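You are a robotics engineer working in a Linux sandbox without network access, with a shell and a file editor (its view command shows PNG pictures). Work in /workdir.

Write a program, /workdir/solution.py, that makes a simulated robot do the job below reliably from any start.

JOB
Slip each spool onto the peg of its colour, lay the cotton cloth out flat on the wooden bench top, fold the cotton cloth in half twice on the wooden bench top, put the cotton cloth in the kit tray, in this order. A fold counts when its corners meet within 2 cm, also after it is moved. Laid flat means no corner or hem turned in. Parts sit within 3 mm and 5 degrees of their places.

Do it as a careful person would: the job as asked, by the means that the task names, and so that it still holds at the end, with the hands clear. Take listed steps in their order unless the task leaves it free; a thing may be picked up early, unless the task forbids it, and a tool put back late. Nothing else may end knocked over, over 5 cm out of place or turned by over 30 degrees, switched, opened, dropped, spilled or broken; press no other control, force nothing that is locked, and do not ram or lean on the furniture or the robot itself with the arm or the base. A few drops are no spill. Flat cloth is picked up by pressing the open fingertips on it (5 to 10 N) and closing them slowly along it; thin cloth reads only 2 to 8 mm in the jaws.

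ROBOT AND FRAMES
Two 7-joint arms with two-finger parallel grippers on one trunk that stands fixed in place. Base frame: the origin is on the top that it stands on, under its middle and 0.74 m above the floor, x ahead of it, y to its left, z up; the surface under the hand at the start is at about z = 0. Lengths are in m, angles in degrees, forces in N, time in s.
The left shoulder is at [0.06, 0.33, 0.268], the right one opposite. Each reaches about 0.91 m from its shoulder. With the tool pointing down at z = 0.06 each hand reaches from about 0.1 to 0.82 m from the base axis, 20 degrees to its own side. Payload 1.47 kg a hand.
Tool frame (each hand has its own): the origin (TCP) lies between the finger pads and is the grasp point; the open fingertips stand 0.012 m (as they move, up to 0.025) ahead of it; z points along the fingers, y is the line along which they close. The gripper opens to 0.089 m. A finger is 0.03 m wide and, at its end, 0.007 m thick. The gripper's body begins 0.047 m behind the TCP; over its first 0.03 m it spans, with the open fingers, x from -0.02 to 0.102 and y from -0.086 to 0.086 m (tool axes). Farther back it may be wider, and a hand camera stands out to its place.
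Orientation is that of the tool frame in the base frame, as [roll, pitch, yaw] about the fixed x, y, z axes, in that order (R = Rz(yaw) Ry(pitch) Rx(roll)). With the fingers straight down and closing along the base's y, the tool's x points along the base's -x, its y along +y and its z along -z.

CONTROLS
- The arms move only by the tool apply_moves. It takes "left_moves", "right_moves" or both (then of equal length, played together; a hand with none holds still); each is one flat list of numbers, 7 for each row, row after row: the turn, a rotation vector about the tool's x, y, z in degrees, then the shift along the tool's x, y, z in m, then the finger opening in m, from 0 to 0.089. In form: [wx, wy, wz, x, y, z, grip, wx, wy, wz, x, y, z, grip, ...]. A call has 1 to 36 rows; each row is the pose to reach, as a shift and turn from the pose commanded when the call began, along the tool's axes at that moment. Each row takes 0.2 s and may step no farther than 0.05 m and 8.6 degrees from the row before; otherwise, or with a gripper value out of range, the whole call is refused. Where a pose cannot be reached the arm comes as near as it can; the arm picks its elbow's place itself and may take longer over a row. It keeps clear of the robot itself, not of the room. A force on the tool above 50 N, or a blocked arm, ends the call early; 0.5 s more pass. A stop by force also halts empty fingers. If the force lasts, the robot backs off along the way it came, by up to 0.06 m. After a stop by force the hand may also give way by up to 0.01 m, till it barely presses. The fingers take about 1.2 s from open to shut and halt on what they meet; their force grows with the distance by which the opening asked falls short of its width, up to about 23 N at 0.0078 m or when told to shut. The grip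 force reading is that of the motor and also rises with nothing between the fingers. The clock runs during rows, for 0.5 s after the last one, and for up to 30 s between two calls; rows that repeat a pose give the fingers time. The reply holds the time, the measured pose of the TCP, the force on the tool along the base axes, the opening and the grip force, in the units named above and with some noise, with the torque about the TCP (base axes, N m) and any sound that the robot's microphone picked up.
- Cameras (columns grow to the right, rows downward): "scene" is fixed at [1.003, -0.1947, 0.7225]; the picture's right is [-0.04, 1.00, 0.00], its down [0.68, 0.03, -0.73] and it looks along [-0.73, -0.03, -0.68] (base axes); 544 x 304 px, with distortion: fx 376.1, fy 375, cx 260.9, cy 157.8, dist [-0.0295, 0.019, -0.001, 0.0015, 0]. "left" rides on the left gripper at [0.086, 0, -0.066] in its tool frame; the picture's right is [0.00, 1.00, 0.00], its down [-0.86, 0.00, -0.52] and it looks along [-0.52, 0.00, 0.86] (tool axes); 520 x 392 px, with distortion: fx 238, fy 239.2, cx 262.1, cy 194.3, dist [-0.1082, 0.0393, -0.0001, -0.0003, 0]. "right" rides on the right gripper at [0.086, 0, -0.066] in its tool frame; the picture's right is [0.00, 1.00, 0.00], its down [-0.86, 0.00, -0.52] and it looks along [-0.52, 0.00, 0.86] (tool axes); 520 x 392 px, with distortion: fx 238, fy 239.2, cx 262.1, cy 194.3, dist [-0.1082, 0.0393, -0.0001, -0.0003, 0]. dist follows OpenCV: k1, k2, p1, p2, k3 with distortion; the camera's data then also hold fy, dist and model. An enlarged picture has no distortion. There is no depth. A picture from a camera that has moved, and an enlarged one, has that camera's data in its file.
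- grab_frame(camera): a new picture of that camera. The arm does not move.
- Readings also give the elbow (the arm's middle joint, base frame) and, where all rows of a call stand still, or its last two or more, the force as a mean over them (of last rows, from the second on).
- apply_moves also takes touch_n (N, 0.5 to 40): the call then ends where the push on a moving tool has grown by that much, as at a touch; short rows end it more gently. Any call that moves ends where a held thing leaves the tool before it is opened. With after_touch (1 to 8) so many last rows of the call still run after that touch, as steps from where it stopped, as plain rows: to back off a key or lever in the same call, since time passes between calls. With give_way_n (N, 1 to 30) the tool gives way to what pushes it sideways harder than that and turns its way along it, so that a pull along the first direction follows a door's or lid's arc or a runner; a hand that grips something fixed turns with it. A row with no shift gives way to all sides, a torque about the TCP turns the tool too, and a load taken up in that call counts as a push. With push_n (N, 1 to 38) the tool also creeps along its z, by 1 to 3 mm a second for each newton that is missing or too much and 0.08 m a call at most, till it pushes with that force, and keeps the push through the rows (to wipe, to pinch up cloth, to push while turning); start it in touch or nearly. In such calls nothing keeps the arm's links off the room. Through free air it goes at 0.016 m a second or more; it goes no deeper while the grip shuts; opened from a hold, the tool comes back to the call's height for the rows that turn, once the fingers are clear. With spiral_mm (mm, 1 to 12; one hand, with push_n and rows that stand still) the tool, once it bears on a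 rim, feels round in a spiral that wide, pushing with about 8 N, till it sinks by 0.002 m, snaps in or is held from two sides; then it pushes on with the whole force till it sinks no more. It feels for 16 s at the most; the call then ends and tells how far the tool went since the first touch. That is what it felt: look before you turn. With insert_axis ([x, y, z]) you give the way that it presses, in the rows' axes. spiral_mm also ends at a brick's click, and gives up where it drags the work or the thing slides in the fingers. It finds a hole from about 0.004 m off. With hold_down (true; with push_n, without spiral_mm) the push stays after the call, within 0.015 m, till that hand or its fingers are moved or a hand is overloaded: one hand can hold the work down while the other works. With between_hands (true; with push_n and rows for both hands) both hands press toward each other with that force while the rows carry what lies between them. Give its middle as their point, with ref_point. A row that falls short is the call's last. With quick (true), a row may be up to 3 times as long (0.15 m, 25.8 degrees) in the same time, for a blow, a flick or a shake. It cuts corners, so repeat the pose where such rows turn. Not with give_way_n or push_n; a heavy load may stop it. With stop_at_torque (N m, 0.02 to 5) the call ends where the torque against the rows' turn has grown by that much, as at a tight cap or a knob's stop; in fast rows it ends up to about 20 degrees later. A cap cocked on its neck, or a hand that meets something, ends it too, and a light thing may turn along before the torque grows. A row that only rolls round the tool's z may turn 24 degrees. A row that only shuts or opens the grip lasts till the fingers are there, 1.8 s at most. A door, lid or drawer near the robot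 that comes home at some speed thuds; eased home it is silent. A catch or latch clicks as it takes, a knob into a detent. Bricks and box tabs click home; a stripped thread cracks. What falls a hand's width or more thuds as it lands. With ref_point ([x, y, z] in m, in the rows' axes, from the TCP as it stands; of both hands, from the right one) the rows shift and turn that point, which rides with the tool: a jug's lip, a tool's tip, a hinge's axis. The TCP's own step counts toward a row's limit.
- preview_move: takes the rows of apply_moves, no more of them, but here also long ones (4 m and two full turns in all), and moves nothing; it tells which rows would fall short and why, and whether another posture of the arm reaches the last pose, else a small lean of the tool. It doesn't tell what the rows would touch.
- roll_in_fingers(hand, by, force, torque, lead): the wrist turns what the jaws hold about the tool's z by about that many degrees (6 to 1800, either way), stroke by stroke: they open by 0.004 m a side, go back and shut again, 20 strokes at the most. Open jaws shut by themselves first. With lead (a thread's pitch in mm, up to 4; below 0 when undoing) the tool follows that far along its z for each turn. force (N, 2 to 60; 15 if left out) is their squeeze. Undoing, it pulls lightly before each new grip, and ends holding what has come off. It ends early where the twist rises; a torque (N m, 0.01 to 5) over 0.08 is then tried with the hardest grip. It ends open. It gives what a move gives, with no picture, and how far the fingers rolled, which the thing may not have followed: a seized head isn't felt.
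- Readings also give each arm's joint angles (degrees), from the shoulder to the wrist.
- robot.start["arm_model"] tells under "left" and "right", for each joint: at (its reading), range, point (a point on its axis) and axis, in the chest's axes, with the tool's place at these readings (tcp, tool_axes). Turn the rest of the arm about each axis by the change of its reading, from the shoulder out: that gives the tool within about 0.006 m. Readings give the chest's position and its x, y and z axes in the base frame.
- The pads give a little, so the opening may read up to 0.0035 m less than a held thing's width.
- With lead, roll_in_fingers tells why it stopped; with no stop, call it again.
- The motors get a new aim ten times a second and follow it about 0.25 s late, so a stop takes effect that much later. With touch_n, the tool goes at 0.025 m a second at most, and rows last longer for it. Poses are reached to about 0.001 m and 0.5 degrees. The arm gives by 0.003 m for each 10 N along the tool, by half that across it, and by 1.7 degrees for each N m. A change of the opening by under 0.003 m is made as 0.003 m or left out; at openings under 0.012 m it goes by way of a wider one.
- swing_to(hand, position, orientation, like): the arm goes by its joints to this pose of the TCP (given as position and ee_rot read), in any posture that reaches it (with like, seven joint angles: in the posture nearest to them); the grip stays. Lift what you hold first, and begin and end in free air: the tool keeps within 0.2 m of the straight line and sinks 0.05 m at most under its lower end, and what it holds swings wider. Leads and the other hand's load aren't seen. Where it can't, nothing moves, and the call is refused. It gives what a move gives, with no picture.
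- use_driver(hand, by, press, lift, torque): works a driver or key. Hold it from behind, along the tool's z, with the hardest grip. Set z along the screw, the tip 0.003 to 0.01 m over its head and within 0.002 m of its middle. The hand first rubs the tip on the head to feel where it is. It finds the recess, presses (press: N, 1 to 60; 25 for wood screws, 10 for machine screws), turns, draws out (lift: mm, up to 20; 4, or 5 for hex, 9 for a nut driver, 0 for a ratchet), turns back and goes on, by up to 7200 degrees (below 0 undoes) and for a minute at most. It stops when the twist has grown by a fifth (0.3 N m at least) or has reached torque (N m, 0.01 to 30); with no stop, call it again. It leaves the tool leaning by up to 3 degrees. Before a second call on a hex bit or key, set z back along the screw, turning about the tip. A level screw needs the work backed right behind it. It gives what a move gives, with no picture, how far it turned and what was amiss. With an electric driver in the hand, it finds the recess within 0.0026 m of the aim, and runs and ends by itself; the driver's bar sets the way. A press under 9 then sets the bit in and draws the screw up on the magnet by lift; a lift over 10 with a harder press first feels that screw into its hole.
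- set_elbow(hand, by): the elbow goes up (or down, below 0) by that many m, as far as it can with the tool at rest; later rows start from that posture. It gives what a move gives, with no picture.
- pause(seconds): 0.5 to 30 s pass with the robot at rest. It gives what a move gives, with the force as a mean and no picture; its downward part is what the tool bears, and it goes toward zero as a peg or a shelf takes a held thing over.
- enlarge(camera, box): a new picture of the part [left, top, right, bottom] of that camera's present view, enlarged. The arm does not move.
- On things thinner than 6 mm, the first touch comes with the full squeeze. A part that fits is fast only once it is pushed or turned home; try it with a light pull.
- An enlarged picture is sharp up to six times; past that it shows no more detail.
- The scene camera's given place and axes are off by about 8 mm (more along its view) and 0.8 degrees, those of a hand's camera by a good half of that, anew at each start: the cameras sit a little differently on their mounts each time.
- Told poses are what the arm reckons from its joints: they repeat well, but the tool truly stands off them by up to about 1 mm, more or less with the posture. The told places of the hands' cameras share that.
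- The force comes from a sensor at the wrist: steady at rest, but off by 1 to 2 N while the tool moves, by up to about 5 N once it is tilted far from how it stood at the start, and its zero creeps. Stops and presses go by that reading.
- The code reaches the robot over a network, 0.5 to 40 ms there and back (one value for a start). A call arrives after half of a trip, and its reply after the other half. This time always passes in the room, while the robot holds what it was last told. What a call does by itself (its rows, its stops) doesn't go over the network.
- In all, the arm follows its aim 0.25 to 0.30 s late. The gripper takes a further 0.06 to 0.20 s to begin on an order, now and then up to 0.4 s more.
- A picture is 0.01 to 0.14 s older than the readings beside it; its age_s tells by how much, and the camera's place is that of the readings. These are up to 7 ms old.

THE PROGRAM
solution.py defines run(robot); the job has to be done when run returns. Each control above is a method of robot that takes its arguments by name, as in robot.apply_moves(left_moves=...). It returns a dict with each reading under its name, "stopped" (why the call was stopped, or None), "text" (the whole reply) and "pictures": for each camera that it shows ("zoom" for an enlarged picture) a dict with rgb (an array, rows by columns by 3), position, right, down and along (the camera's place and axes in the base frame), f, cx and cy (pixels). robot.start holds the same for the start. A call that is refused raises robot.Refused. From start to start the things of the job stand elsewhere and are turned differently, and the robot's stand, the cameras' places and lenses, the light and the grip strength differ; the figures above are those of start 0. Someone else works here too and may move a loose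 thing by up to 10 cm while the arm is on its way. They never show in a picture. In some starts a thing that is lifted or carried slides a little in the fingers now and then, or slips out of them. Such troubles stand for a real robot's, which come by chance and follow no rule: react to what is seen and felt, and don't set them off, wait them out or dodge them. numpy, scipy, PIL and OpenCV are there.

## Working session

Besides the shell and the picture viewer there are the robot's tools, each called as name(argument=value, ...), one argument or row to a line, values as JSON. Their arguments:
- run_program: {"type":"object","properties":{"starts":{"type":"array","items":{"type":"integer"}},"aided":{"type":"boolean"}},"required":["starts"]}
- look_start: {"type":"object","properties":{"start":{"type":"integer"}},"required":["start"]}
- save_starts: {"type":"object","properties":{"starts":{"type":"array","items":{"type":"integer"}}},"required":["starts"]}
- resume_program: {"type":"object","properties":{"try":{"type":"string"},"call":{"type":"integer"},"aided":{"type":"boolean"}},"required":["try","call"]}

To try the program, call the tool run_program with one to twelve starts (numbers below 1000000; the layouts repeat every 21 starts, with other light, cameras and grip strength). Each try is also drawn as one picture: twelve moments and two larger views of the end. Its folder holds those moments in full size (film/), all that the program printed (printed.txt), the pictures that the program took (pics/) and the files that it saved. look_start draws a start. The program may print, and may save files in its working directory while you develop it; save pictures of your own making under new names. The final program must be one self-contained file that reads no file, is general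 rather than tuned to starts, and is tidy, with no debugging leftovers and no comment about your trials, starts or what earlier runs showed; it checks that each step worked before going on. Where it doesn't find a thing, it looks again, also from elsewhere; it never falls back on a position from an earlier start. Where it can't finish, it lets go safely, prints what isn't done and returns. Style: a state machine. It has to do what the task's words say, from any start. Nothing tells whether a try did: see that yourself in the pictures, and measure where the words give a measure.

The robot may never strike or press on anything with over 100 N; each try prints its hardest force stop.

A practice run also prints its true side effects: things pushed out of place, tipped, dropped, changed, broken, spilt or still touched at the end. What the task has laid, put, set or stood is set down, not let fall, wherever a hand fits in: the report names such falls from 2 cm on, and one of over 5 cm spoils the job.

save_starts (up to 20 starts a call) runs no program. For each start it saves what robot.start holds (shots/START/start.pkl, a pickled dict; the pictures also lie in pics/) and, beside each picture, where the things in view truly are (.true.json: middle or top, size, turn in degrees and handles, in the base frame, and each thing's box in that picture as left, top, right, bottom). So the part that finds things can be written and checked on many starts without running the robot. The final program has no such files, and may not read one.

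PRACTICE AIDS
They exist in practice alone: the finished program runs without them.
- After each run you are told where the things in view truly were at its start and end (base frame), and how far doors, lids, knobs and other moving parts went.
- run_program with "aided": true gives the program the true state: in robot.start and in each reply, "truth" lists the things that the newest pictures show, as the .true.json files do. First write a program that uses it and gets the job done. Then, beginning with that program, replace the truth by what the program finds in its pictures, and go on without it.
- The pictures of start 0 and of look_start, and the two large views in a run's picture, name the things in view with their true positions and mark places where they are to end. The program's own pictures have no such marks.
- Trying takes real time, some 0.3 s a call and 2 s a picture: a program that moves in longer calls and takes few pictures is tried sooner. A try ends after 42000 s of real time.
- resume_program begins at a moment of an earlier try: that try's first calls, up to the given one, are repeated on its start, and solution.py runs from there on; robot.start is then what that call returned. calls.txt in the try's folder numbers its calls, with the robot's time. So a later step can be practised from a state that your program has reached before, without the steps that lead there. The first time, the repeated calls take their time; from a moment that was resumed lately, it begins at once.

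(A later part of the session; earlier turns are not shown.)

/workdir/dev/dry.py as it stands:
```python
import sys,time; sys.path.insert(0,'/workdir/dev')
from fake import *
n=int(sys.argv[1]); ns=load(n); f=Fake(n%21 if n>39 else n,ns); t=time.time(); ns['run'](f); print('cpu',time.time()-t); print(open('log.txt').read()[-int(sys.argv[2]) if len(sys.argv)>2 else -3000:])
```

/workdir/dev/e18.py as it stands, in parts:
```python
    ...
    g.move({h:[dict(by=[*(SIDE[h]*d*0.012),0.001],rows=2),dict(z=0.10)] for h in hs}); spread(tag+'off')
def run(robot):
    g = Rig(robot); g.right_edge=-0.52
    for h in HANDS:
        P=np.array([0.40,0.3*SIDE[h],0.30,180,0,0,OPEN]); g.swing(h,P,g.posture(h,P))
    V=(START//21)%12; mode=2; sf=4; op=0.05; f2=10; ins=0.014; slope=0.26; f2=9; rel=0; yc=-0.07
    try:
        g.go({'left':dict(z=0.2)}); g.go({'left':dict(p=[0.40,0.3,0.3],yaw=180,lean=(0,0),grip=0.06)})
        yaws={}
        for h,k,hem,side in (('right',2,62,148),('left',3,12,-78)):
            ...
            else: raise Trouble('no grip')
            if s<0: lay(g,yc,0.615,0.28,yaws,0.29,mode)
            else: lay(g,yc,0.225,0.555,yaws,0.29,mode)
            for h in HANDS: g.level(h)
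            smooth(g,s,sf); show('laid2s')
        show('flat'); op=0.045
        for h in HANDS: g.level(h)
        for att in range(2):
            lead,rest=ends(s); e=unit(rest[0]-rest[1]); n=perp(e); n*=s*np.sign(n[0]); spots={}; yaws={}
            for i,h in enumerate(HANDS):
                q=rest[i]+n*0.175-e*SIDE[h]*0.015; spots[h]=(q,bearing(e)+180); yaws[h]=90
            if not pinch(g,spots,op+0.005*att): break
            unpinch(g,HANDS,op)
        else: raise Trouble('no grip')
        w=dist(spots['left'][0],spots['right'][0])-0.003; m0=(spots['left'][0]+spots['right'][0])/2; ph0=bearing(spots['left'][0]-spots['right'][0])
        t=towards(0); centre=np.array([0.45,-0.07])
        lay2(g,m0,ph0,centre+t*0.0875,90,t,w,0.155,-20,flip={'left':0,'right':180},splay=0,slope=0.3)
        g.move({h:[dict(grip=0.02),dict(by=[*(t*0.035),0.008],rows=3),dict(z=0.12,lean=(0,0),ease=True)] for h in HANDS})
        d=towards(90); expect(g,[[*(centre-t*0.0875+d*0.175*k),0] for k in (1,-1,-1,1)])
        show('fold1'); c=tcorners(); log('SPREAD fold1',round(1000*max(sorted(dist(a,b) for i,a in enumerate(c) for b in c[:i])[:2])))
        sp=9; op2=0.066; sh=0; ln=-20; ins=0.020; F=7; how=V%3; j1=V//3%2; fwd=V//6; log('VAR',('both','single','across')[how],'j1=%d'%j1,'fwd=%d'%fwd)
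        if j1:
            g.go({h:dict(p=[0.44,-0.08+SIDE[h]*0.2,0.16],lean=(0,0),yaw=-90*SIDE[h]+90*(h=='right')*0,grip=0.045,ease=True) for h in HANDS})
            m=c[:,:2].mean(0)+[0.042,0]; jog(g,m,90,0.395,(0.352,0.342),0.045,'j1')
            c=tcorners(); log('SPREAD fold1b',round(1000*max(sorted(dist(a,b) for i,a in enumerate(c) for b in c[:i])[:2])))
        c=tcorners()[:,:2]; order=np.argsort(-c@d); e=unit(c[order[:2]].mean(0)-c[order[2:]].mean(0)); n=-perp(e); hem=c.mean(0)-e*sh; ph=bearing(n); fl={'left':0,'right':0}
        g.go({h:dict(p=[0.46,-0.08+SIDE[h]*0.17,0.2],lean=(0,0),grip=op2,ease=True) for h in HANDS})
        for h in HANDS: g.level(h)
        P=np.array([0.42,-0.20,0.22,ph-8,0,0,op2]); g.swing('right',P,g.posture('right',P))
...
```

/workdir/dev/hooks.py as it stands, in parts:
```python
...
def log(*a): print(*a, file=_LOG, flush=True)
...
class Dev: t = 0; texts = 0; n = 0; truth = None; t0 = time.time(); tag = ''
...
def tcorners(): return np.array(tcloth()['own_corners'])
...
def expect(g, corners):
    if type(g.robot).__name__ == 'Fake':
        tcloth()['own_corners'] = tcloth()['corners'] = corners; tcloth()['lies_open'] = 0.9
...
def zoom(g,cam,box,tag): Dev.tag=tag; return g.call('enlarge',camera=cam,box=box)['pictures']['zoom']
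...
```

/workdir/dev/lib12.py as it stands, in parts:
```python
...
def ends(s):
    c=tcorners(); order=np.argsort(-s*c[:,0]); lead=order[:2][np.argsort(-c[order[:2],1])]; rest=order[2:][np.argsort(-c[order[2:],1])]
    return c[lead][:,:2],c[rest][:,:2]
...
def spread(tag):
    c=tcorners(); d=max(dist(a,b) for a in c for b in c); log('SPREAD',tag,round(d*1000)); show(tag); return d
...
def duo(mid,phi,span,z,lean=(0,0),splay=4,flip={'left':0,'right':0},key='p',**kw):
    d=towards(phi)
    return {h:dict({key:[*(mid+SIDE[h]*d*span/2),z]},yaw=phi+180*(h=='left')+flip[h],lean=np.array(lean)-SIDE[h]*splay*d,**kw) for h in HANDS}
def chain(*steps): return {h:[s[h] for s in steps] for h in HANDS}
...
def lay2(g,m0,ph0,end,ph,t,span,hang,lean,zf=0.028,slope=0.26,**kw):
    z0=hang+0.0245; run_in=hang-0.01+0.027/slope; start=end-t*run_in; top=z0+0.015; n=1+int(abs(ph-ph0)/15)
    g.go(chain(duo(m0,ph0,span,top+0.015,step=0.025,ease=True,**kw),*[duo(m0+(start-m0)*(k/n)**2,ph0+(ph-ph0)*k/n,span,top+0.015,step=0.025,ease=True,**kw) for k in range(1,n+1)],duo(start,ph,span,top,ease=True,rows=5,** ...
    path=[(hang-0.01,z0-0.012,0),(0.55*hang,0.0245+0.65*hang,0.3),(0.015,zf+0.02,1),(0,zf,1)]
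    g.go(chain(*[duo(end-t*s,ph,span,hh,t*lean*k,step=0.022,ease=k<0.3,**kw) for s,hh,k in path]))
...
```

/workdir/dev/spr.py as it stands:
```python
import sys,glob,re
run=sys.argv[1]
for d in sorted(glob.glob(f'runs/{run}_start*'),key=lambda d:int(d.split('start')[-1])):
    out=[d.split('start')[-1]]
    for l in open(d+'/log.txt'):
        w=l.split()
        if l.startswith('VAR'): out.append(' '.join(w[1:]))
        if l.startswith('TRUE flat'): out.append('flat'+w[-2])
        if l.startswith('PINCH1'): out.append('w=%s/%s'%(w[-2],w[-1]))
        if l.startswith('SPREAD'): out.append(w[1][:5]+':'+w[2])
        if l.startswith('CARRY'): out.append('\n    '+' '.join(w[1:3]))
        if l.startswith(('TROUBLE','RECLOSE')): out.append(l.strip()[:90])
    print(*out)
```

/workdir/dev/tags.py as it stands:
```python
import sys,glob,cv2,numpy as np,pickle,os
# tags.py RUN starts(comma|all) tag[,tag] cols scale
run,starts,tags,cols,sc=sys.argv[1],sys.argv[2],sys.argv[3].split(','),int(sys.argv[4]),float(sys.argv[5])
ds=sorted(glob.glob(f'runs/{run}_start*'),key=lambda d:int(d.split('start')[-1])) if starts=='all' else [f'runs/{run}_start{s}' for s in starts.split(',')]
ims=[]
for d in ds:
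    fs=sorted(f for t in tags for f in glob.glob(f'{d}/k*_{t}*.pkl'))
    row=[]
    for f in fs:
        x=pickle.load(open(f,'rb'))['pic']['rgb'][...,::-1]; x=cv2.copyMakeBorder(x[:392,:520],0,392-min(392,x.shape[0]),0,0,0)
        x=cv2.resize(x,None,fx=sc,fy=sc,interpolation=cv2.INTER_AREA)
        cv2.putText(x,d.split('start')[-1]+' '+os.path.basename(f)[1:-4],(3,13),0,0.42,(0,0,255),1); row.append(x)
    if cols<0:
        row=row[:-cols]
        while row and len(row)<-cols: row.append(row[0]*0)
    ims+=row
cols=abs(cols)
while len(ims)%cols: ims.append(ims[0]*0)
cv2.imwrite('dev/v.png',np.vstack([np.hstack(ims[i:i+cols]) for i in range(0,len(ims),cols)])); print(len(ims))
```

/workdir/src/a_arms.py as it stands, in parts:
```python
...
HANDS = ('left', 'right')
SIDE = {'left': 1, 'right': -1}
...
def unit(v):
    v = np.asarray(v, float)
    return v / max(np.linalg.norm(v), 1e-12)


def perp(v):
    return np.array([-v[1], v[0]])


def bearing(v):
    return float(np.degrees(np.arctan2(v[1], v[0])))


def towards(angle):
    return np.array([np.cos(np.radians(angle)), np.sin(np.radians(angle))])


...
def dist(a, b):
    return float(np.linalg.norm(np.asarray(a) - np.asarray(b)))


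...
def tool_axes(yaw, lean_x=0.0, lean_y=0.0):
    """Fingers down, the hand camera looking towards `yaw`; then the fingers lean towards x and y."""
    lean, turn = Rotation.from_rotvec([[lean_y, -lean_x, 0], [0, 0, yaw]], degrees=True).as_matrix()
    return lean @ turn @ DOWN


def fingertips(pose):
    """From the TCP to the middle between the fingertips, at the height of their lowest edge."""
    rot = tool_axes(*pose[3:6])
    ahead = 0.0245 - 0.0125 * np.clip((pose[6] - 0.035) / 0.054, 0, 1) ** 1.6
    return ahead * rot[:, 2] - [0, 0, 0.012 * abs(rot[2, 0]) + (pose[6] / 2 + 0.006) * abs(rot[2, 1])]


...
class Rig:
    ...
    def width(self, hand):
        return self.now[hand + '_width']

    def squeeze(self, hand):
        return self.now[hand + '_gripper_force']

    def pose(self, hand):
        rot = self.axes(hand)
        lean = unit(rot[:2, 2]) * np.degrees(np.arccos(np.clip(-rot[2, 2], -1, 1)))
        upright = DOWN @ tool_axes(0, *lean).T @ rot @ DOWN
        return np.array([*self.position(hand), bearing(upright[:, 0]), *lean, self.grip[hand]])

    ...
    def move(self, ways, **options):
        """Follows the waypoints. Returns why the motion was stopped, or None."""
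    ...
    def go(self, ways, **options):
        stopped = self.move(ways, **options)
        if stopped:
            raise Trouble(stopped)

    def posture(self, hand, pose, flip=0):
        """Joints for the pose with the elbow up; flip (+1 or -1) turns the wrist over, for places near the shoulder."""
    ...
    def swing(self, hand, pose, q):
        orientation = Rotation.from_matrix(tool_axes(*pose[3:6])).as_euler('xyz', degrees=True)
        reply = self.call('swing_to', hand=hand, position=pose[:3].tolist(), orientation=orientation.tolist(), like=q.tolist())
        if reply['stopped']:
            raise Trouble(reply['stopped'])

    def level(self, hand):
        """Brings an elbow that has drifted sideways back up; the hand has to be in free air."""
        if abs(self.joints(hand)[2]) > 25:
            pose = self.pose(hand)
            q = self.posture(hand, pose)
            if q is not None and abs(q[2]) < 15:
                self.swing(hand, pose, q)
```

```bash
cd /workdir
python3 - <<'EOF'
s=open('dev/e18.py').read()
head=s[:s.index("        sp=9; op2")]
head=head[:head.index("def jog")]+head[head.index("def run(robot)"):]
head=head.replace("""            lead,rest=ends(s); e=unit(rest[0]-rest[1]); n=perp(e); n*=s*np.sign(n[0]); spots={}; yaws={}
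            for i,h in enumerate(HANDS):
                q=rest[i]+n*0.175-e*SIDE[h]*0.015;""","""            c=tcorners()[:,:2].copy()
            if type(robot).__name__!='Fake': c[1]=c[0]+c[2]-c[3]
            o=np.argsort(-c[:,1]); mids=[c[o[:2]].mean(0),c[o[2:]].mean(0)]; e=unit(mids[0]-mids[1]); spots={}; yaws={}
            for i,h in enumerate(HANDS):
                q=mids[i]-e*SIDE[h]*0.016;""")
tail='''        sp=9; op2=(0.046,0.052,0.058)[V%3]; two=V//3%2; sh=(0,-0.003)[V//6]; ln=-20; ins=0.020; F=7; log('VAR',op2,('full','two')[two],sh)
        c=tcorners()[:,:2]; qh=np.array([c[:,0].mean()+ins,(c[:,1].min()+c[:,1].max())/2+sh]); qc=np.array([c[:,0].mean()+0.178-ins,-0.07+sh]); e=d; n=towards(0); fl={'left':0,'right':0}; ph=0
        g.go({h:dict(p=[0.46,-0.08+SIDE[h]*0.17,0.2],lean=(0,0),grip=op2,ease=True) for h in HANDS})
        for h in HANDS: g.level(h)
        P=np.array([0.42,-0.20,0.22,ph-8,0,0,op2]); g.swing('right',P,g.posture('right',P))
        m0=(qc+qh)/2; w=dist(qc,qh); c0=tcorners(); ph=bearing(qc-qh); log('PH',ph,qc,qh)
        def peek(tag,hs=HANDS):
            for h in hs: zoom(g,h,[172,160,352,300],tag+h[0])
            dd=(tcorners()-c0)[:,:2]; log('SKIM',tag,(dd@e*1000).round().tolist(),(dd@n*1000).round().tolist(),[(g.width(h),g.squeeze(h)) for h in HANDS])
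        g.go(chain(duo(m0,ph,w+0.03,0.10,splay=sp+3,flip=fl),duo(m0,ph,w,0.024,key='tip',splay=sp,flip=fl),duo(m0,ph,w,0.007,key='tip',splay=sp,flip=fl))); peek('p')
        g.move({h:[dict(rows=6),dict(grip=(op2-0.028)*two)] for h in HANDS},push_n=F); peek('a')
        if two:
            g.move({h:[dict(z=0.0045-fingertips(np.r_[g.pose(h)[:6],0.0])[2],rows=2),dict(grip=0.0)] for h in HANDS}); peek('b')
        g.move({h:dict(by=[0,0,0.004],grip=0.0,rows=2) for h in HANDS})
        for h in HANDS: log('PINCH1',0,0,'w',g.width(h),g.squeeze(h))
        t=towards(90); centre=np.array([0.42,-0.06]); hang=0.158
        lay2(g,m0,ph,centre+t*(0.0875-0.01),0,t,w-0.001,hang,ln,zf=0.031,splay=sp,slope=slope,flip=fl); spread('down2')
        expect(g,[[*(centre-towards(0)*0.0875-t*0.0875),0]]*4); h='left'
        g.move({h:[dict(grip=0.028),dict(by=-tool_axes(*g.pose(h)[3:6])[:,2]*0.04,rows=3),dict(z=0.12,lean=-SIDE[h]*towards(0)*12)] for h in HANDS})
        g.go({'left':dict(by=[0,0.1,0.08],lean=(0,0),ease=True)}); g.go({'right':dict(p=[0.40,-0.24,0.2],lean=(0,0))})
        g.go({h:dict(p=[0.42,centre[1]+0.05,0.30],yaw=180,lean=(12,0),ease=True,grip=0.06)}); zoom(g,h,[150,80,410,276],'fold2'); spread('fold2')
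    except Trouble as e:
        import traceback; log('TROUBLE',e,traceback.format_exc().split('\\n')[1])
    log('real',time.time()-Dev.t0)
'''
open('dev/e19.py','w').write(head+tail)
EOF
cat src/a_arms.py dev/hooks.py dev/lib12.py dev/e19.py > solution.py; grep -n "mids" dev/e19.py | cut -c1-220; for s in 20 83 251; do python3 dev/dry.py $s 100000 | grep -E "TROUBLE|WHY|VAR|Error|PH" | cut -c1-200; done
```

```text
68:            o=np.argsort(-c[:,1]); mids=[c[o[:2]].mean(0),c[o[2:]].mean(0)]; e=unit(mids[0]-mids[1]); spots={}; yaws={}
70:                q=mids[i]-e*SIDE[h]*0.016; spots[h]=(q,bearing(e)+180); yaws[h]=90
VAR 0.046 full 0
PH 0.0 [ 0.5205 -0.07  ] [ 0.3825 -0.07  ]
VAR 0.046 two 0
PH 0.0 [ 0.5205 -0.07  ] [ 0.3825 -0.07  ]
VAR 0.058 two -0.003
PH 0.0 [ 0.5205 -0.073 ] [ 0.3825 -0.073 ]
```

run_program(
  starts=[20,41,62,83,104,125,146,167,188,209,230,251],
  aided=true,
)

```text
start 20: the program ran to its end; ended at 121 s after 43 calls; force stops 0; side effects: none; picture: runs/025_start20/film.png
truly, at the start (base frame, m): twine spool middle [0.507, 0.232, 0.027], turned 170.0 degrees; twine spool middle [0.514, 0.332, 0.027], turned 170.0 degrees; twine spool middle [0.38, 0.264, 0.027], turned 170.0 degrees; twine spool middle [0.422, 0.358, 0.027], turned 170.0 degrees; cotton cloth middle [0.284, -0.3, 0.026], its own corners [[0.187, -0.368, 0.001], [0.284, -0.344, 0.02], [0.389, -0.386, 0.002], [0.233, -0.181, 0.001]], 28% lying open; wooden bench top top [0.218, 0.18, 0.0], turned 90.0 degrees; kit tray top [0.458, 0.3, 0.006], turned -10.0 degrees; kit tray middle [0.463, 0.331, 0.025], turned -10.0 degrees
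truly, at the end (base frame, m): twine spool middle [0.507, 0.232, 0.027], turned 170.0 degrees; twine spool middle [0.514, 0.332, 0.027], turned 170.0 degrees; twine spool middle [0.38, 0.264, 0.027], turned 170.0 degrees; twine spool middle [0.422, 0.358, 0.027], turned 170.0 degrees; cotton cloth middle [0.436, -0.079, 0.005], its own corners [[0.325, -0.144, 0.001], [0.341, -0.148, 0.011], [0.441, -0.21, 0.004], [0.459, -0.132, 0.001]], 31% lying open; wooden bench top top [0.218, 0.18, 0.0], turned 90.0 degrees; kit tray top [0.458, 0.3, 0.006], turned -10.0 degrees

start 41: the program ran to its end; ended at 118 s after 43 calls; force stops 0; side effects: none; picture: runs/025_start41/film.png
truly, at the start (base frame, m): twine spool middle [0.507, 0.232, 0.027], turned 170.0 degrees; twine spool middle [0.514, 0.332, 0.027], turned 170.0 degrees; twine spool middle [0.38, 0.264, 0.027], turned 170.0 degrees; twine spool middle [0.422, 0.358, 0.027], turned 170.0 degrees; cotton cloth middle [0.284, -0.3, 0.026], its own corners [[0.187, -0.368, 0.001], [0.284, -0.344, 0.02], [0.389, -0.386, 0.002], [0.233, -0.181, 0.001]], 28% lying open; wooden bench top top [0.218, 0.18, 0.0], turned 90.0 degrees; kit tray top [0.458, 0.3, 0.006], turned -10.0 degrees; kit tray middle [0.463, 0.331, 0.025], turned -10.0 degrees
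truly, at the end (base frame, m): twine spool middle [0.507, 0.232, 0.027], turned 170.0 degrees; twine spool middle [0.514, 0.332, 0.027], turned 170.0 degrees; twine spool middle [0.38, 0.264, 0.027], turned 170.0 degrees; twine spool middle [0.422, 0.358, 0.027], turned 170.0 degrees; cotton cloth middle [0.404, -0.057, 0.005], its own corners [[0.308, -0.109, 0.001], [0.322, -0.134, 0.015], [0.317, -0.137, 0.004], [0.32, -0.138, 0.001]], 25% lying open; wooden bench top top [0.218, 0.18, 0.0], turned 90.0 degrees; kit tray top [0.458, 0.3, 0.006], turned -10.0 degrees

start 62: the program ran to its end; ended at 125 s after 43 calls; force stops 0; side effects: none; picture: runs/025_start62/film.png
truly, at the start (base frame, m): twine spool middle [0.507, 0.232, 0.027], turned 170.0 degrees; twine spool middle [0.514, 0.332, 0.027], turned 170.0 degrees; twine spool middle [0.38, 0.264, 0.027], turned 170.0 degrees; twine spool middle [0.422, 0.358, 0.027], turned 170.0 degrees; cotton cloth middle [0.284, -0.3, 0.026], its own corners [[0.187, -0.368, 0.001], [0.284, -0.344, 0.02], [0.389, -0.386, 0.002], [0.233, -0.181, 0.001]], 28% lying open; wooden bench top top [0.218, 0.18, 0.0], turned 90.0 degrees; kit tray top [0.458, 0.3, 0.006], turned -10.0 degrees; kit tray middle [0.463, 0.331, 0.025], turned -10.0 degrees
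truly, at the end (base frame, m): twine spool middle [0.507, 0.232, 0.027], turned 170.0 degrees; twine spool middle [0.514, 0.332, 0.027], turned 170.0 degrees; twine spool middle [0.38, 0.264, 0.027], turned 170.0 degrees; twine spool middle [0.422, 0.358, 0.027], turned 170.0 degrees; cotton cloth middle [0.433, -0.072, 0.008], its own corners [[0.35, -0.137, 0.001], [0.321, -0.139, 0.01], [0.44, -0.205, 0.008], [0.417, -0.143, 0.001]], 31% lying open; wooden bench top top [0.218, 0.18, 0.0], turned 90.0 degrees; kit tray top [0.458, 0.3, 0.006], turned -10.0 degrees

start 83: the program ran to its end; ended at 125 s after 46 calls; force stops 0; side effects: none; picture: runs/025_start83/film.png
truly, at the start (base frame, m): twine spool middle [0.507, 0.232, 0.027], turned 170.0 degrees; twine spool middle [0.514, 0.332, 0.027], turned 170.0 degrees; twine spool middle [0.38, 0.264, 0.027], turned 170.0 degrees; twine spool middle [0.422, 0.358, 0.027], turned 170.0 degrees; cotton cloth middle [0.284, -0.3, 0.026], its own corners [[0.187, -0.368, 0.001], [0.284, -0.344, 0.02], [0.389, -0.386, 0.002], [0.233, -0.181, 0.001]], 28% lying open; wooden bench top top [0.218, 0.18, 0.0], turned 90.0 degrees; kit tray top [0.458, 0.3, 0.006], turned -10.0 degrees; kit tray middle [0.463, 0.331, 0.025], turned -10.0 degrees
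truly, at the end (base frame, m): twine spool middle [0.507, 0.232, 0.027], turned 170.0 degrees; twine spool middle [0.514, 0.332, 0.027], turned 170.0 degrees; twine spool middle [0.38, 0.264, 0.027], turned 170.0 degrees; twine spool middle [0.422, 0.358, 0.027], turned 170.0 degrees; cotton cloth middle [0.43, -0.075, 0.007], its own corners [[0.336, -0.141, 0.001], [0.315, -0.139, 0.008], [0.444, -0.2, 0.016], [0.416, -0.18, 0.001]], 30% lying open; wooden bench top top [0.218, 0.18, 0.0], turned 90.0 degrees; kit tray top [0.458, 0.3, 0.006], turned -10.0 degrees

start 104: the program ran to its end; ended at 124 s after 46 calls; force stops 0; side effects: none; picture: runs/025_start104/film.png
truly, at the start (base frame, m): twine spool middle [0.507, 0.232, 0.027], turned 170.0 degrees; twine spool middle [0.514, 0.332, 0.027], turned 170.0 degrees; twine spool middle [0.38, 0.264, 0.027], turned 170.0 degrees; twine spool middle [0.422, 0.358, 0.027], turned 170.0 degrees; cotton cloth middle [0.284, -0.3, 0.026], its own corners [[0.187, -0.368, 0.001], [0.284, -0.344, 0.02], [0.389, -0.386, 0.002], [0.233, -0.181, 0.001]], 28% lying open; wooden bench top top [0.218, 0.18, 0.0], turned 90.0 degrees; kit tray top [0.458, 0.3, 0.006], turned -10.0 degrees; kit tray middle [0.463, 0.331, 0.025], turned -10.0 degrees
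truly, at the end (base frame, m): twine spool middle [0.507, 0.232, 0.027], turned 170.0 degrees; twine spool middle [0.514, 0.332, 0.027], turned 170.0 degrees; twine spool middle [0.38, 0.264, 0.027], turned 170.0 degrees; twine spool middle [0.422, 0.358, 0.027], turned 170.0 degrees; cotton cloth middle [0.437, -0.077, 0.005], its own corners [[0.325, -0.142, 0.001], [0.345, -0.148, 0.011], [0.429, -0.202, 0.012], [0.459, -0.138, 0.001]], 31% lying open; wooden bench top top [0.218, 0.18, 0.0], turned 90.0 degrees; kit tray top [0.458, 0.3, 0.006], turned -10.0 degrees

start 125: the program ran to its end; ended at 154 s after 56 calls; force stops 0; side effects: none; picture: runs/025_start125/film.png
truly, at the start (base frame, m): twine spool middle [0.507, 0.232, 0.027], turned 170.0 degrees; twine spool middle [0.514, 0.332, 0.027], turned 170.0 degrees; twine spool middle [0.38, 0.264, 0.027], turned 170.0 degrees; twine spool middle [0.422, 0.358, 0.027], turned 170.0 degrees; cotton cloth middle [0.284, -0.3, 0.026], its own corners [[0.187, -0.368, 0.001], [0.284, -0.344, 0.02], [0.389, -0.386, 0.002], [0.233, -0.181, 0.001]], 28% lying open; wooden bench top top [0.218, 0.18, 0.0], turned 90.0 degrees; kit tray top [0.458, 0.3, 0.006], turned -10.0 degrees; kit tray middle [0.463, 0.331, 0.025], turned -10.0 degrees
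truly, at the end (base frame, m): twine spool middle [0.507, 0.232, 0.027], turned 170.0 degrees; twine spool middle [0.514, 0.332, 0.027], turned 170.0 degrees; twine spool middle [0.38, 0.264, 0.027], turned 170.0 degrees; twine spool middle [0.422, 0.358, 0.027], turned 170.0 degrees; cotton cloth middle [0.441, -0.076, 0.007], its own corners [[0.324, -0.123, 0.001], [0.327, -0.146, 0.006], [0.474, -0.218, 0.004], [0.455, -0.135, 0.001]], 34% lying open; wooden bench top top [0.218, 0.18, 0.0], turned 90.0 degrees; kit tray top [0.458, 0.3, 0.006], turned -10.0 degrees

start 146: the program ran to its end; ended at 162 s after 53 calls; force stops 0; side effects: none; picture: runs/025_start146/film.png
truly, at the start (base frame, m): twine spool middle [0.507, 0.232, 0.027], turned 170.0 degrees; twine spool middle [0.514, 0.332, 0.027], turned 170.0 degrees; twine spool middle [0.38, 0.264, 0.027], turned 170.0 degrees; twine spool middle [0.422, 0.358, 0.027], turned 170.0 degrees; cotton cloth middle [0.284, -0.3, 0.026], its own corners [[0.187, -0.368, 0.001], [0.284, -0.344, 0.02], [0.389, -0.386, 0.002], [0.233, -0.181, 0.001]], 28% lying open; wooden bench top top [0.218, 0.18, 0.0], turned 90.0 degrees; kit tray top [0.458, 0.3, 0.006], turned -10.0 degrees; kit tray middle [0.463, 0.331, 0.025], turned -10.0 degrees
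truly, at the end (base frame, m): twine spool middle [0.507, 0.232, 0.027], turned 170.0 degrees; twine spool middle [0.514, 0.332, 0.027], turned 170.0 degrees; twine spool middle [0.38, 0.264, 0.027], turned 170.0 degrees; twine spool middle [0.422, 0.358, 0.027], turned 170.0 degrees; cotton cloth middle [0.431, -0.075, 0.007], its own corners [[0.315, -0.137, 0.001], [0.337, -0.147, 0.009], [0.436, -0.189, 0.004], [0.419, -0.152, 0.001]], 29% lying open; wooden bench top top [0.218, 0.18, 0.0], turned 90.0 degrees; kit tray top [0.458, 0.3, 0.006], turned -10.0 degrees

start 167: the program ran to its end; ended at 124 s after 43 calls; force stops 0; side effects: none; picture: runs/025_start167/film.png
truly, at the start (base frame, m): twine spool middle [0.507, 0.232, 0.027], turned 170.0 degrees; twine spool middle [0.514, 0.332, 0.027], turned 170.0 degrees; twine spool middle [0.38, 0.264, 0.027], turned 170.0 degrees; twine spool middle [0.422, 0.358, 0.027], turned 170.0 degrees; cotton cloth middle [0.284, -0.3, 0.026], its own corners [[0.187, -0.368, 0.001], [0.284, -0.344, 0.02], [0.389, -0.386, 0.002], [0.233, -0.181, 0.001]], 28% lying open; wooden bench top top [0.218, 0.18, 0.0], turned 90.0 degrees; kit tray top [0.458, 0.3, 0.006], turned -10.0 degrees; kit tray middle [0.463, 0.331, 0.025], turned -10.0 degrees
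truly, at the end (base frame, m): twine spool middle [0.507, 0.232, 0.027], turned 170.0 degrees; twine spool middle [0.514, 0.332, 0.027], turned 170.0 degrees; twine spool middle [0.38, 0.264, 0.027], turned 170.0 degrees; twine spool middle [0.422, 0.358, 0.027], turned 170.0 degrees; cotton cloth middle [0.409, -0.063, 0.003], its own corners [[0.321, -0.14, 0.001], [0.318, -0.129, 0.014], [0.322, -0.151, 0.005], [0.331, -0.148, 0.001]], 28% lying open; wooden bench top top [0.218, 0.18, 0.0], turned 90.0 degrees; kit tray top [0.458, 0.3, 0.006], turned -10.0 degrees

start 188: the program ran to its end; ended at 101 s after 37 calls; force stops 0; side effects: kit cloth is still touched; picture: runs/025_start188/film.png
truly, at the start (base frame, m): twine spool middle [0.507, 0.232, 0.027], turned 170.0 degrees; twine spool middle [0.514, 0.332, 0.027], turned 170.0 degrees; twine spool middle [0.38, 0.264, 0.027], turned 170.0 degrees; twine spool middle [0.422, 0.358, 0.027], turned 170.0 degrees; cotton cloth middle [0.284, -0.3, 0.026], its own corners [[0.187, -0.368, 0.001], [0.284, -0.344, 0.02], [0.389, -0.386, 0.002], [0.233, -0.181, 0.001]], 28% lying open; wooden bench top top [0.218, 0.18, 0.0], turned 90.0 degrees; kit tray top [0.458, 0.3, 0.006], turned -10.0 degrees; kit tray middle [0.463, 0.331, 0.025], turned -10.0 degrees
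truly, at the end (base frame, m): twine spool middle [0.507, 0.232, 0.027], turned 170.0 degrees; twine spool middle [0.514, 0.332, 0.027], turned 170.0 degrees; twine spool middle [0.38, 0.264, 0.027], turned 170.0 degrees; twine spool middle [0.422, 0.358, 0.027], turned 170.0 degrees; cotton cloth middle [0.447, -0.063, 0.012], its own corners [[0.348, 0.07, 0.001], [0.368, -0.19, 0.01], [0.377, -0.226, 0.003], [0.36, 0.088, 0.001]], 43% lying open; wooden bench top top [0.218, 0.18, 0.0], turned 90.0 degrees; kit tray top [0.458, 0.3, 0.006], turned -10.0 degrees; kit tray middle [0.463, 0.331, 0.025], turned -10.0 degrees

start 209: the program ran to its end; ended at 120 s after 46 calls; force stops 0; side effects: none; picture: runs/025_start209/film.png
truly, at the start (base frame, m): twine spool middle [0.507, 0.232, 0.027], turned 170.0 degrees; twine spool middle [0.514, 0.332, 0.027], turned 170.0 degrees; twine spool middle [0.38, 0.264, 0.027], turned 170.0 degrees; twine spool middle [0.422, 0.358, 0.027], turned 170.0 degrees; cotton cloth middle [0.284, -0.3, 0.026], its own corners [[0.187, -0.368, 0.001], [0.284, -0.344, 0.02], [0.389, -0.386, 0.002], [0.233, -0.181, 0.001]], 28% lying open; wooden bench top top [0.218, 0.18, 0.0], turned 90.0 degrees; kit tray top [0.458, 0.3, 0.006], turned -10.0 degrees; kit tray middle [0.463, 0.331, 0.025], turned -10.0 degrees
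truly, at the end (base frame, m): twine spool middle [0.507, 0.232, 0.027], turned 170.0 degrees; twine spool middle [0.514, 0.332, 0.027], turned 170.0 degrees; twine spool middle [0.38, 0.264, 0.027], turned 170.0 degrees; twine spool middle [0.422, 0.358, 0.027], turned 170.0 degrees; cotton cloth middle [0.367, -0.088, 0.011], its own corners [[0.3, -0.126, 0.001], [0.343, -0.118, 0.004], [0.347, -0.241, 0.004], [0.357, 0.045, 0.001]], 27% lying open; wooden bench top top [0.218, 0.18, 0.0], turned 90.0 degrees; kit tray top [0.458, 0.3, 0.006], turned -10.0 degrees

start 230: the program ran to its end; ended at 123 s after 46 calls; force stops 0; side effects: none; picture: runs/025_start230/film.png
truly, at the start (base frame, m): twine spool middle [0.507, 0.232, 0.027], turned 170.0 degrees; twine spool middle [0.514, 0.332, 0.027], turned 170.0 degrees; twine spool middle [0.38, 0.264, 0.027], turned 170.0 degrees; twine spool middle [0.422, 0.358, 0.027], turned 170.0 degrees; cotton cloth middle [0.284, -0.3, 0.026], its own corners [[0.187, -0.368, 0.001], [0.284, -0.344, 0.02], [0.389, -0.386, 0.002], [0.233, -0.181, 0.001]], 28% lying open; wooden bench top top [0.218, 0.18, 0.0], turned 90.0 degrees; kit tray top [0.458, 0.3, 0.006], turned -10.0 degrees; kit tray middle [0.463, 0.331, 0.025], turned -10.0 degrees
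truly, at the end (base frame, m): twine spool middle [0.507, 0.232, 0.027], turned 170.0 degrees; twine spool middle [0.514, 0.332, 0.027], turned 170.0 degrees; twine spool middle [0.38, 0.264, 0.027], turned 170.0 degrees; twine spool middle [0.422, 0.358, 0.027], turned 170.0 degrees; cotton cloth middle [0.417, -0.071, 0.006], its own corners [[0.326, -0.112, 0.001], [0.339, -0.149, 0.014], [0.339, -0.158, 0.003], [0.339, -0.157, 0.001]], 25% lying open; wooden bench top top [0.218, 0.18, 0.0], turned 90.0 degrees; kit tray top [0.458, 0.3, 0.006], turned -10.0 degrees

start 251: the program ran to its end; ended at 124 s after 46 calls; force stops 0; side effects: none; picture: runs/025_start251/film.png
truly, at the start (base frame, m): twine spool middle [0.507, 0.232, 0.027], turned 170.0 degrees; twine spool middle [0.514, 0.332, 0.027], turned 170.0 degrees; twine spool middle [0.38, 0.264, 0.027], turned 170.0 degrees; twine spool middle [0.422, 0.358, 0.027], turned 170.0 degrees; cotton cloth middle [0.284, -0.3, 0.026], its own corners [[0.187, -0.368, 0.001], [0.284, -0.344, 0.02], [0.389, -0.386, 0.002], [0.233, -0.181, 0.001]], 28% lying open; kit tray top [0.458, 0.3, 0.006], turned -10.0 degrees; kit tray middle [0.463, 0.331, 0.025], turned -10.0 degrees
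truly, at the end (base frame, m): twine spool middle [0.507, 0.232, 0.027], turned 170.0 degrees; twine spool middle [0.514, 0.332, 0.027], turned 170.0 degrees; twine spool middle [0.38, 0.264, 0.027], turned 170.0 degrees; twine spool middle [0.422, 0.358, 0.027], turned 170.0 degrees; cotton cloth middle [0.386, -0.075, 0.006], its own corners [[0.294, -0.128, 0.001], [0.282, -0.121, 0.01], [0.282, -0.127, 0.007], [0.296, -0.13, 0.001]], 25% lying open; wooden bench top top [0.218, 0.18, 0.0], turned 90.0 degrees; kit tray top [0.458, 0.3, 0.006], turned -10.0 degrees
```

```bash
cd /workdir; python3 dev/spr.py 025; for s in 20 41 62 83 104 125 146 167 188 209 230 251; do echo $s $(grep -E "^SKIM [ab] " runs/025_start$s/log.txt | cut -c6- | sed 's/\.0\b//g; s/, /,/g'); done; python3 dev/tags.py 025 all ar 6 0.5; cp dev/v.png dev/v1.png; python3 dev/tags.py 025 all al 6 0.5; python3 -c "
import cv2,numpy as np; cv2.imwrite('dev/v.png',np.vstack([cv2.imread('dev/v1.png'),cv2.imread('dev/v.png')]))"
```

```text
20 flat0.99 fold1:14 0.046 full 0 w=0.0041/6.8 w=0.0024/5.6 down2:135 fold2:135
41 flat0.95 fold1:9 0.052 full 0 w=0.0027/28.4 w=0.0024/28.0 down2:31 fold2:32
62 flat0.96 fold1:11 0.058 full 0 w=0.0027/27.9 w=0.0024/7.4 down2:136 fold2:136
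83 flat0.95 fold1:13 0.046 two 0 w=0.0028/27.2 w=0.0021/26.6 down2:143 fold2:143
104 flat0.98 fold1:10 0.052 two 0 w=0.0038/5.8 w=0.0024/6.7 down2:134 fold2:134
125 flat0.99 fold1:6 0.058 two 0 w=0.0051/4.3 w=0.0019/28.1 down2:177 fold2:178
146 flat1.0 fold1:7 0.046 full -0.003 w=0.004/3.6 w=0.002/27.8 down2:133 fold2:132
167 flat0.98 fold1:16 0.052 full -0.003 w=0.0053/3.4 w=0.0041/8.0 down2:27 fold2:26
188 flat0.98 fold1:14 0.058 full -0.003 w=0.0/17.8 w=0.0136/21.8 TROUBLE stopped in row 3 (left hand): the held thing left the tool; the commanded pose is 
209 flat0.98 fold1:18 0.046 two -0.003 w=0.0/22.8 w=0.002/28.1 down2:287 fold2:286
230 flat0.99 fold1:15 0.052 two -0.003 w=0.0019/6.0 w=0.0048/5.8 down2:47 fold2:48
251 flat0.96 fold1:11 0.058 two -0.003 w=0.0/20.2 w=0.0033/26.8 down2:18 fold2:19
20 a [-18,23,5,-9] [3,-2,7,7] [(0.0041,6.9),(0.0024,6.3)]
41 a [-20,24,23,-17] [7,-5,-6,7] [(0.0027,27.9),(0.0024,27.4)]
62 a [-49,25,25,-17] [-12,-11,-12,8] [(0.0027,28.1),(0.0024,7.8)]
83 a [-12,14,11,-9] [4,-9,-8,4] [(0.0184,2.9),(0.0179,1)] b [-20,22,11,-15] [6,-10,-7,7] [(0.0048,3.5),(0.0021,27.1)]
104 a [-9,17,12,-5] [6,-1,1,8] [(0.0231,0.9),(0.0241,1.1)] b [-17,21,12,-11] [2,2,7,5] [(0.0038,5.5),(0.0024,6.5)]
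125 a [-13,16,17,-12] [2,-3,-2,2] [(0.0304,0.7),(0.0296,1.2)] b [-37,25,18,-24] [-9,-8,-4,-1] [(0.0056,4.4),(0.004,6.3)]
146 a [-18,21,11,-7] [4,0,6,11] [(0.004,4.1),(0.004,5.2)]
167 a [-21,29,26,-17] [3,-10,-8,4] [(0.0055,3.7),(0.0041,8.2)]
188 a [-24,29,26,-17] [-4,5,5,-2] [(0,18.4),(0.0136,21)]
209 a [-11,14,11,-8] [3,-14,-12,7] [(0.0175,1),(0.0185,1.2)] b [-20,23,15,-10] [3,-26,-21,13] [(0,22.7),(0.002,27.5)]
230 a [-13,16,16,-12] [2,-4,-5,1] [(0.023,1.3),(0.024,1.2)] b [-21,18,18,-20] [1,0,-4,1] [(0.0019,5.5),(0.0048,5.6)]
251 a [-18,23,22,-16] [0,-20,-21,0] [(0.029,0.4),(0.0221,2.2)] b [-26,29,29,-19] [-7,-26,-27,-2] [(0,20.4),(0.0033,27)]
12
12
```

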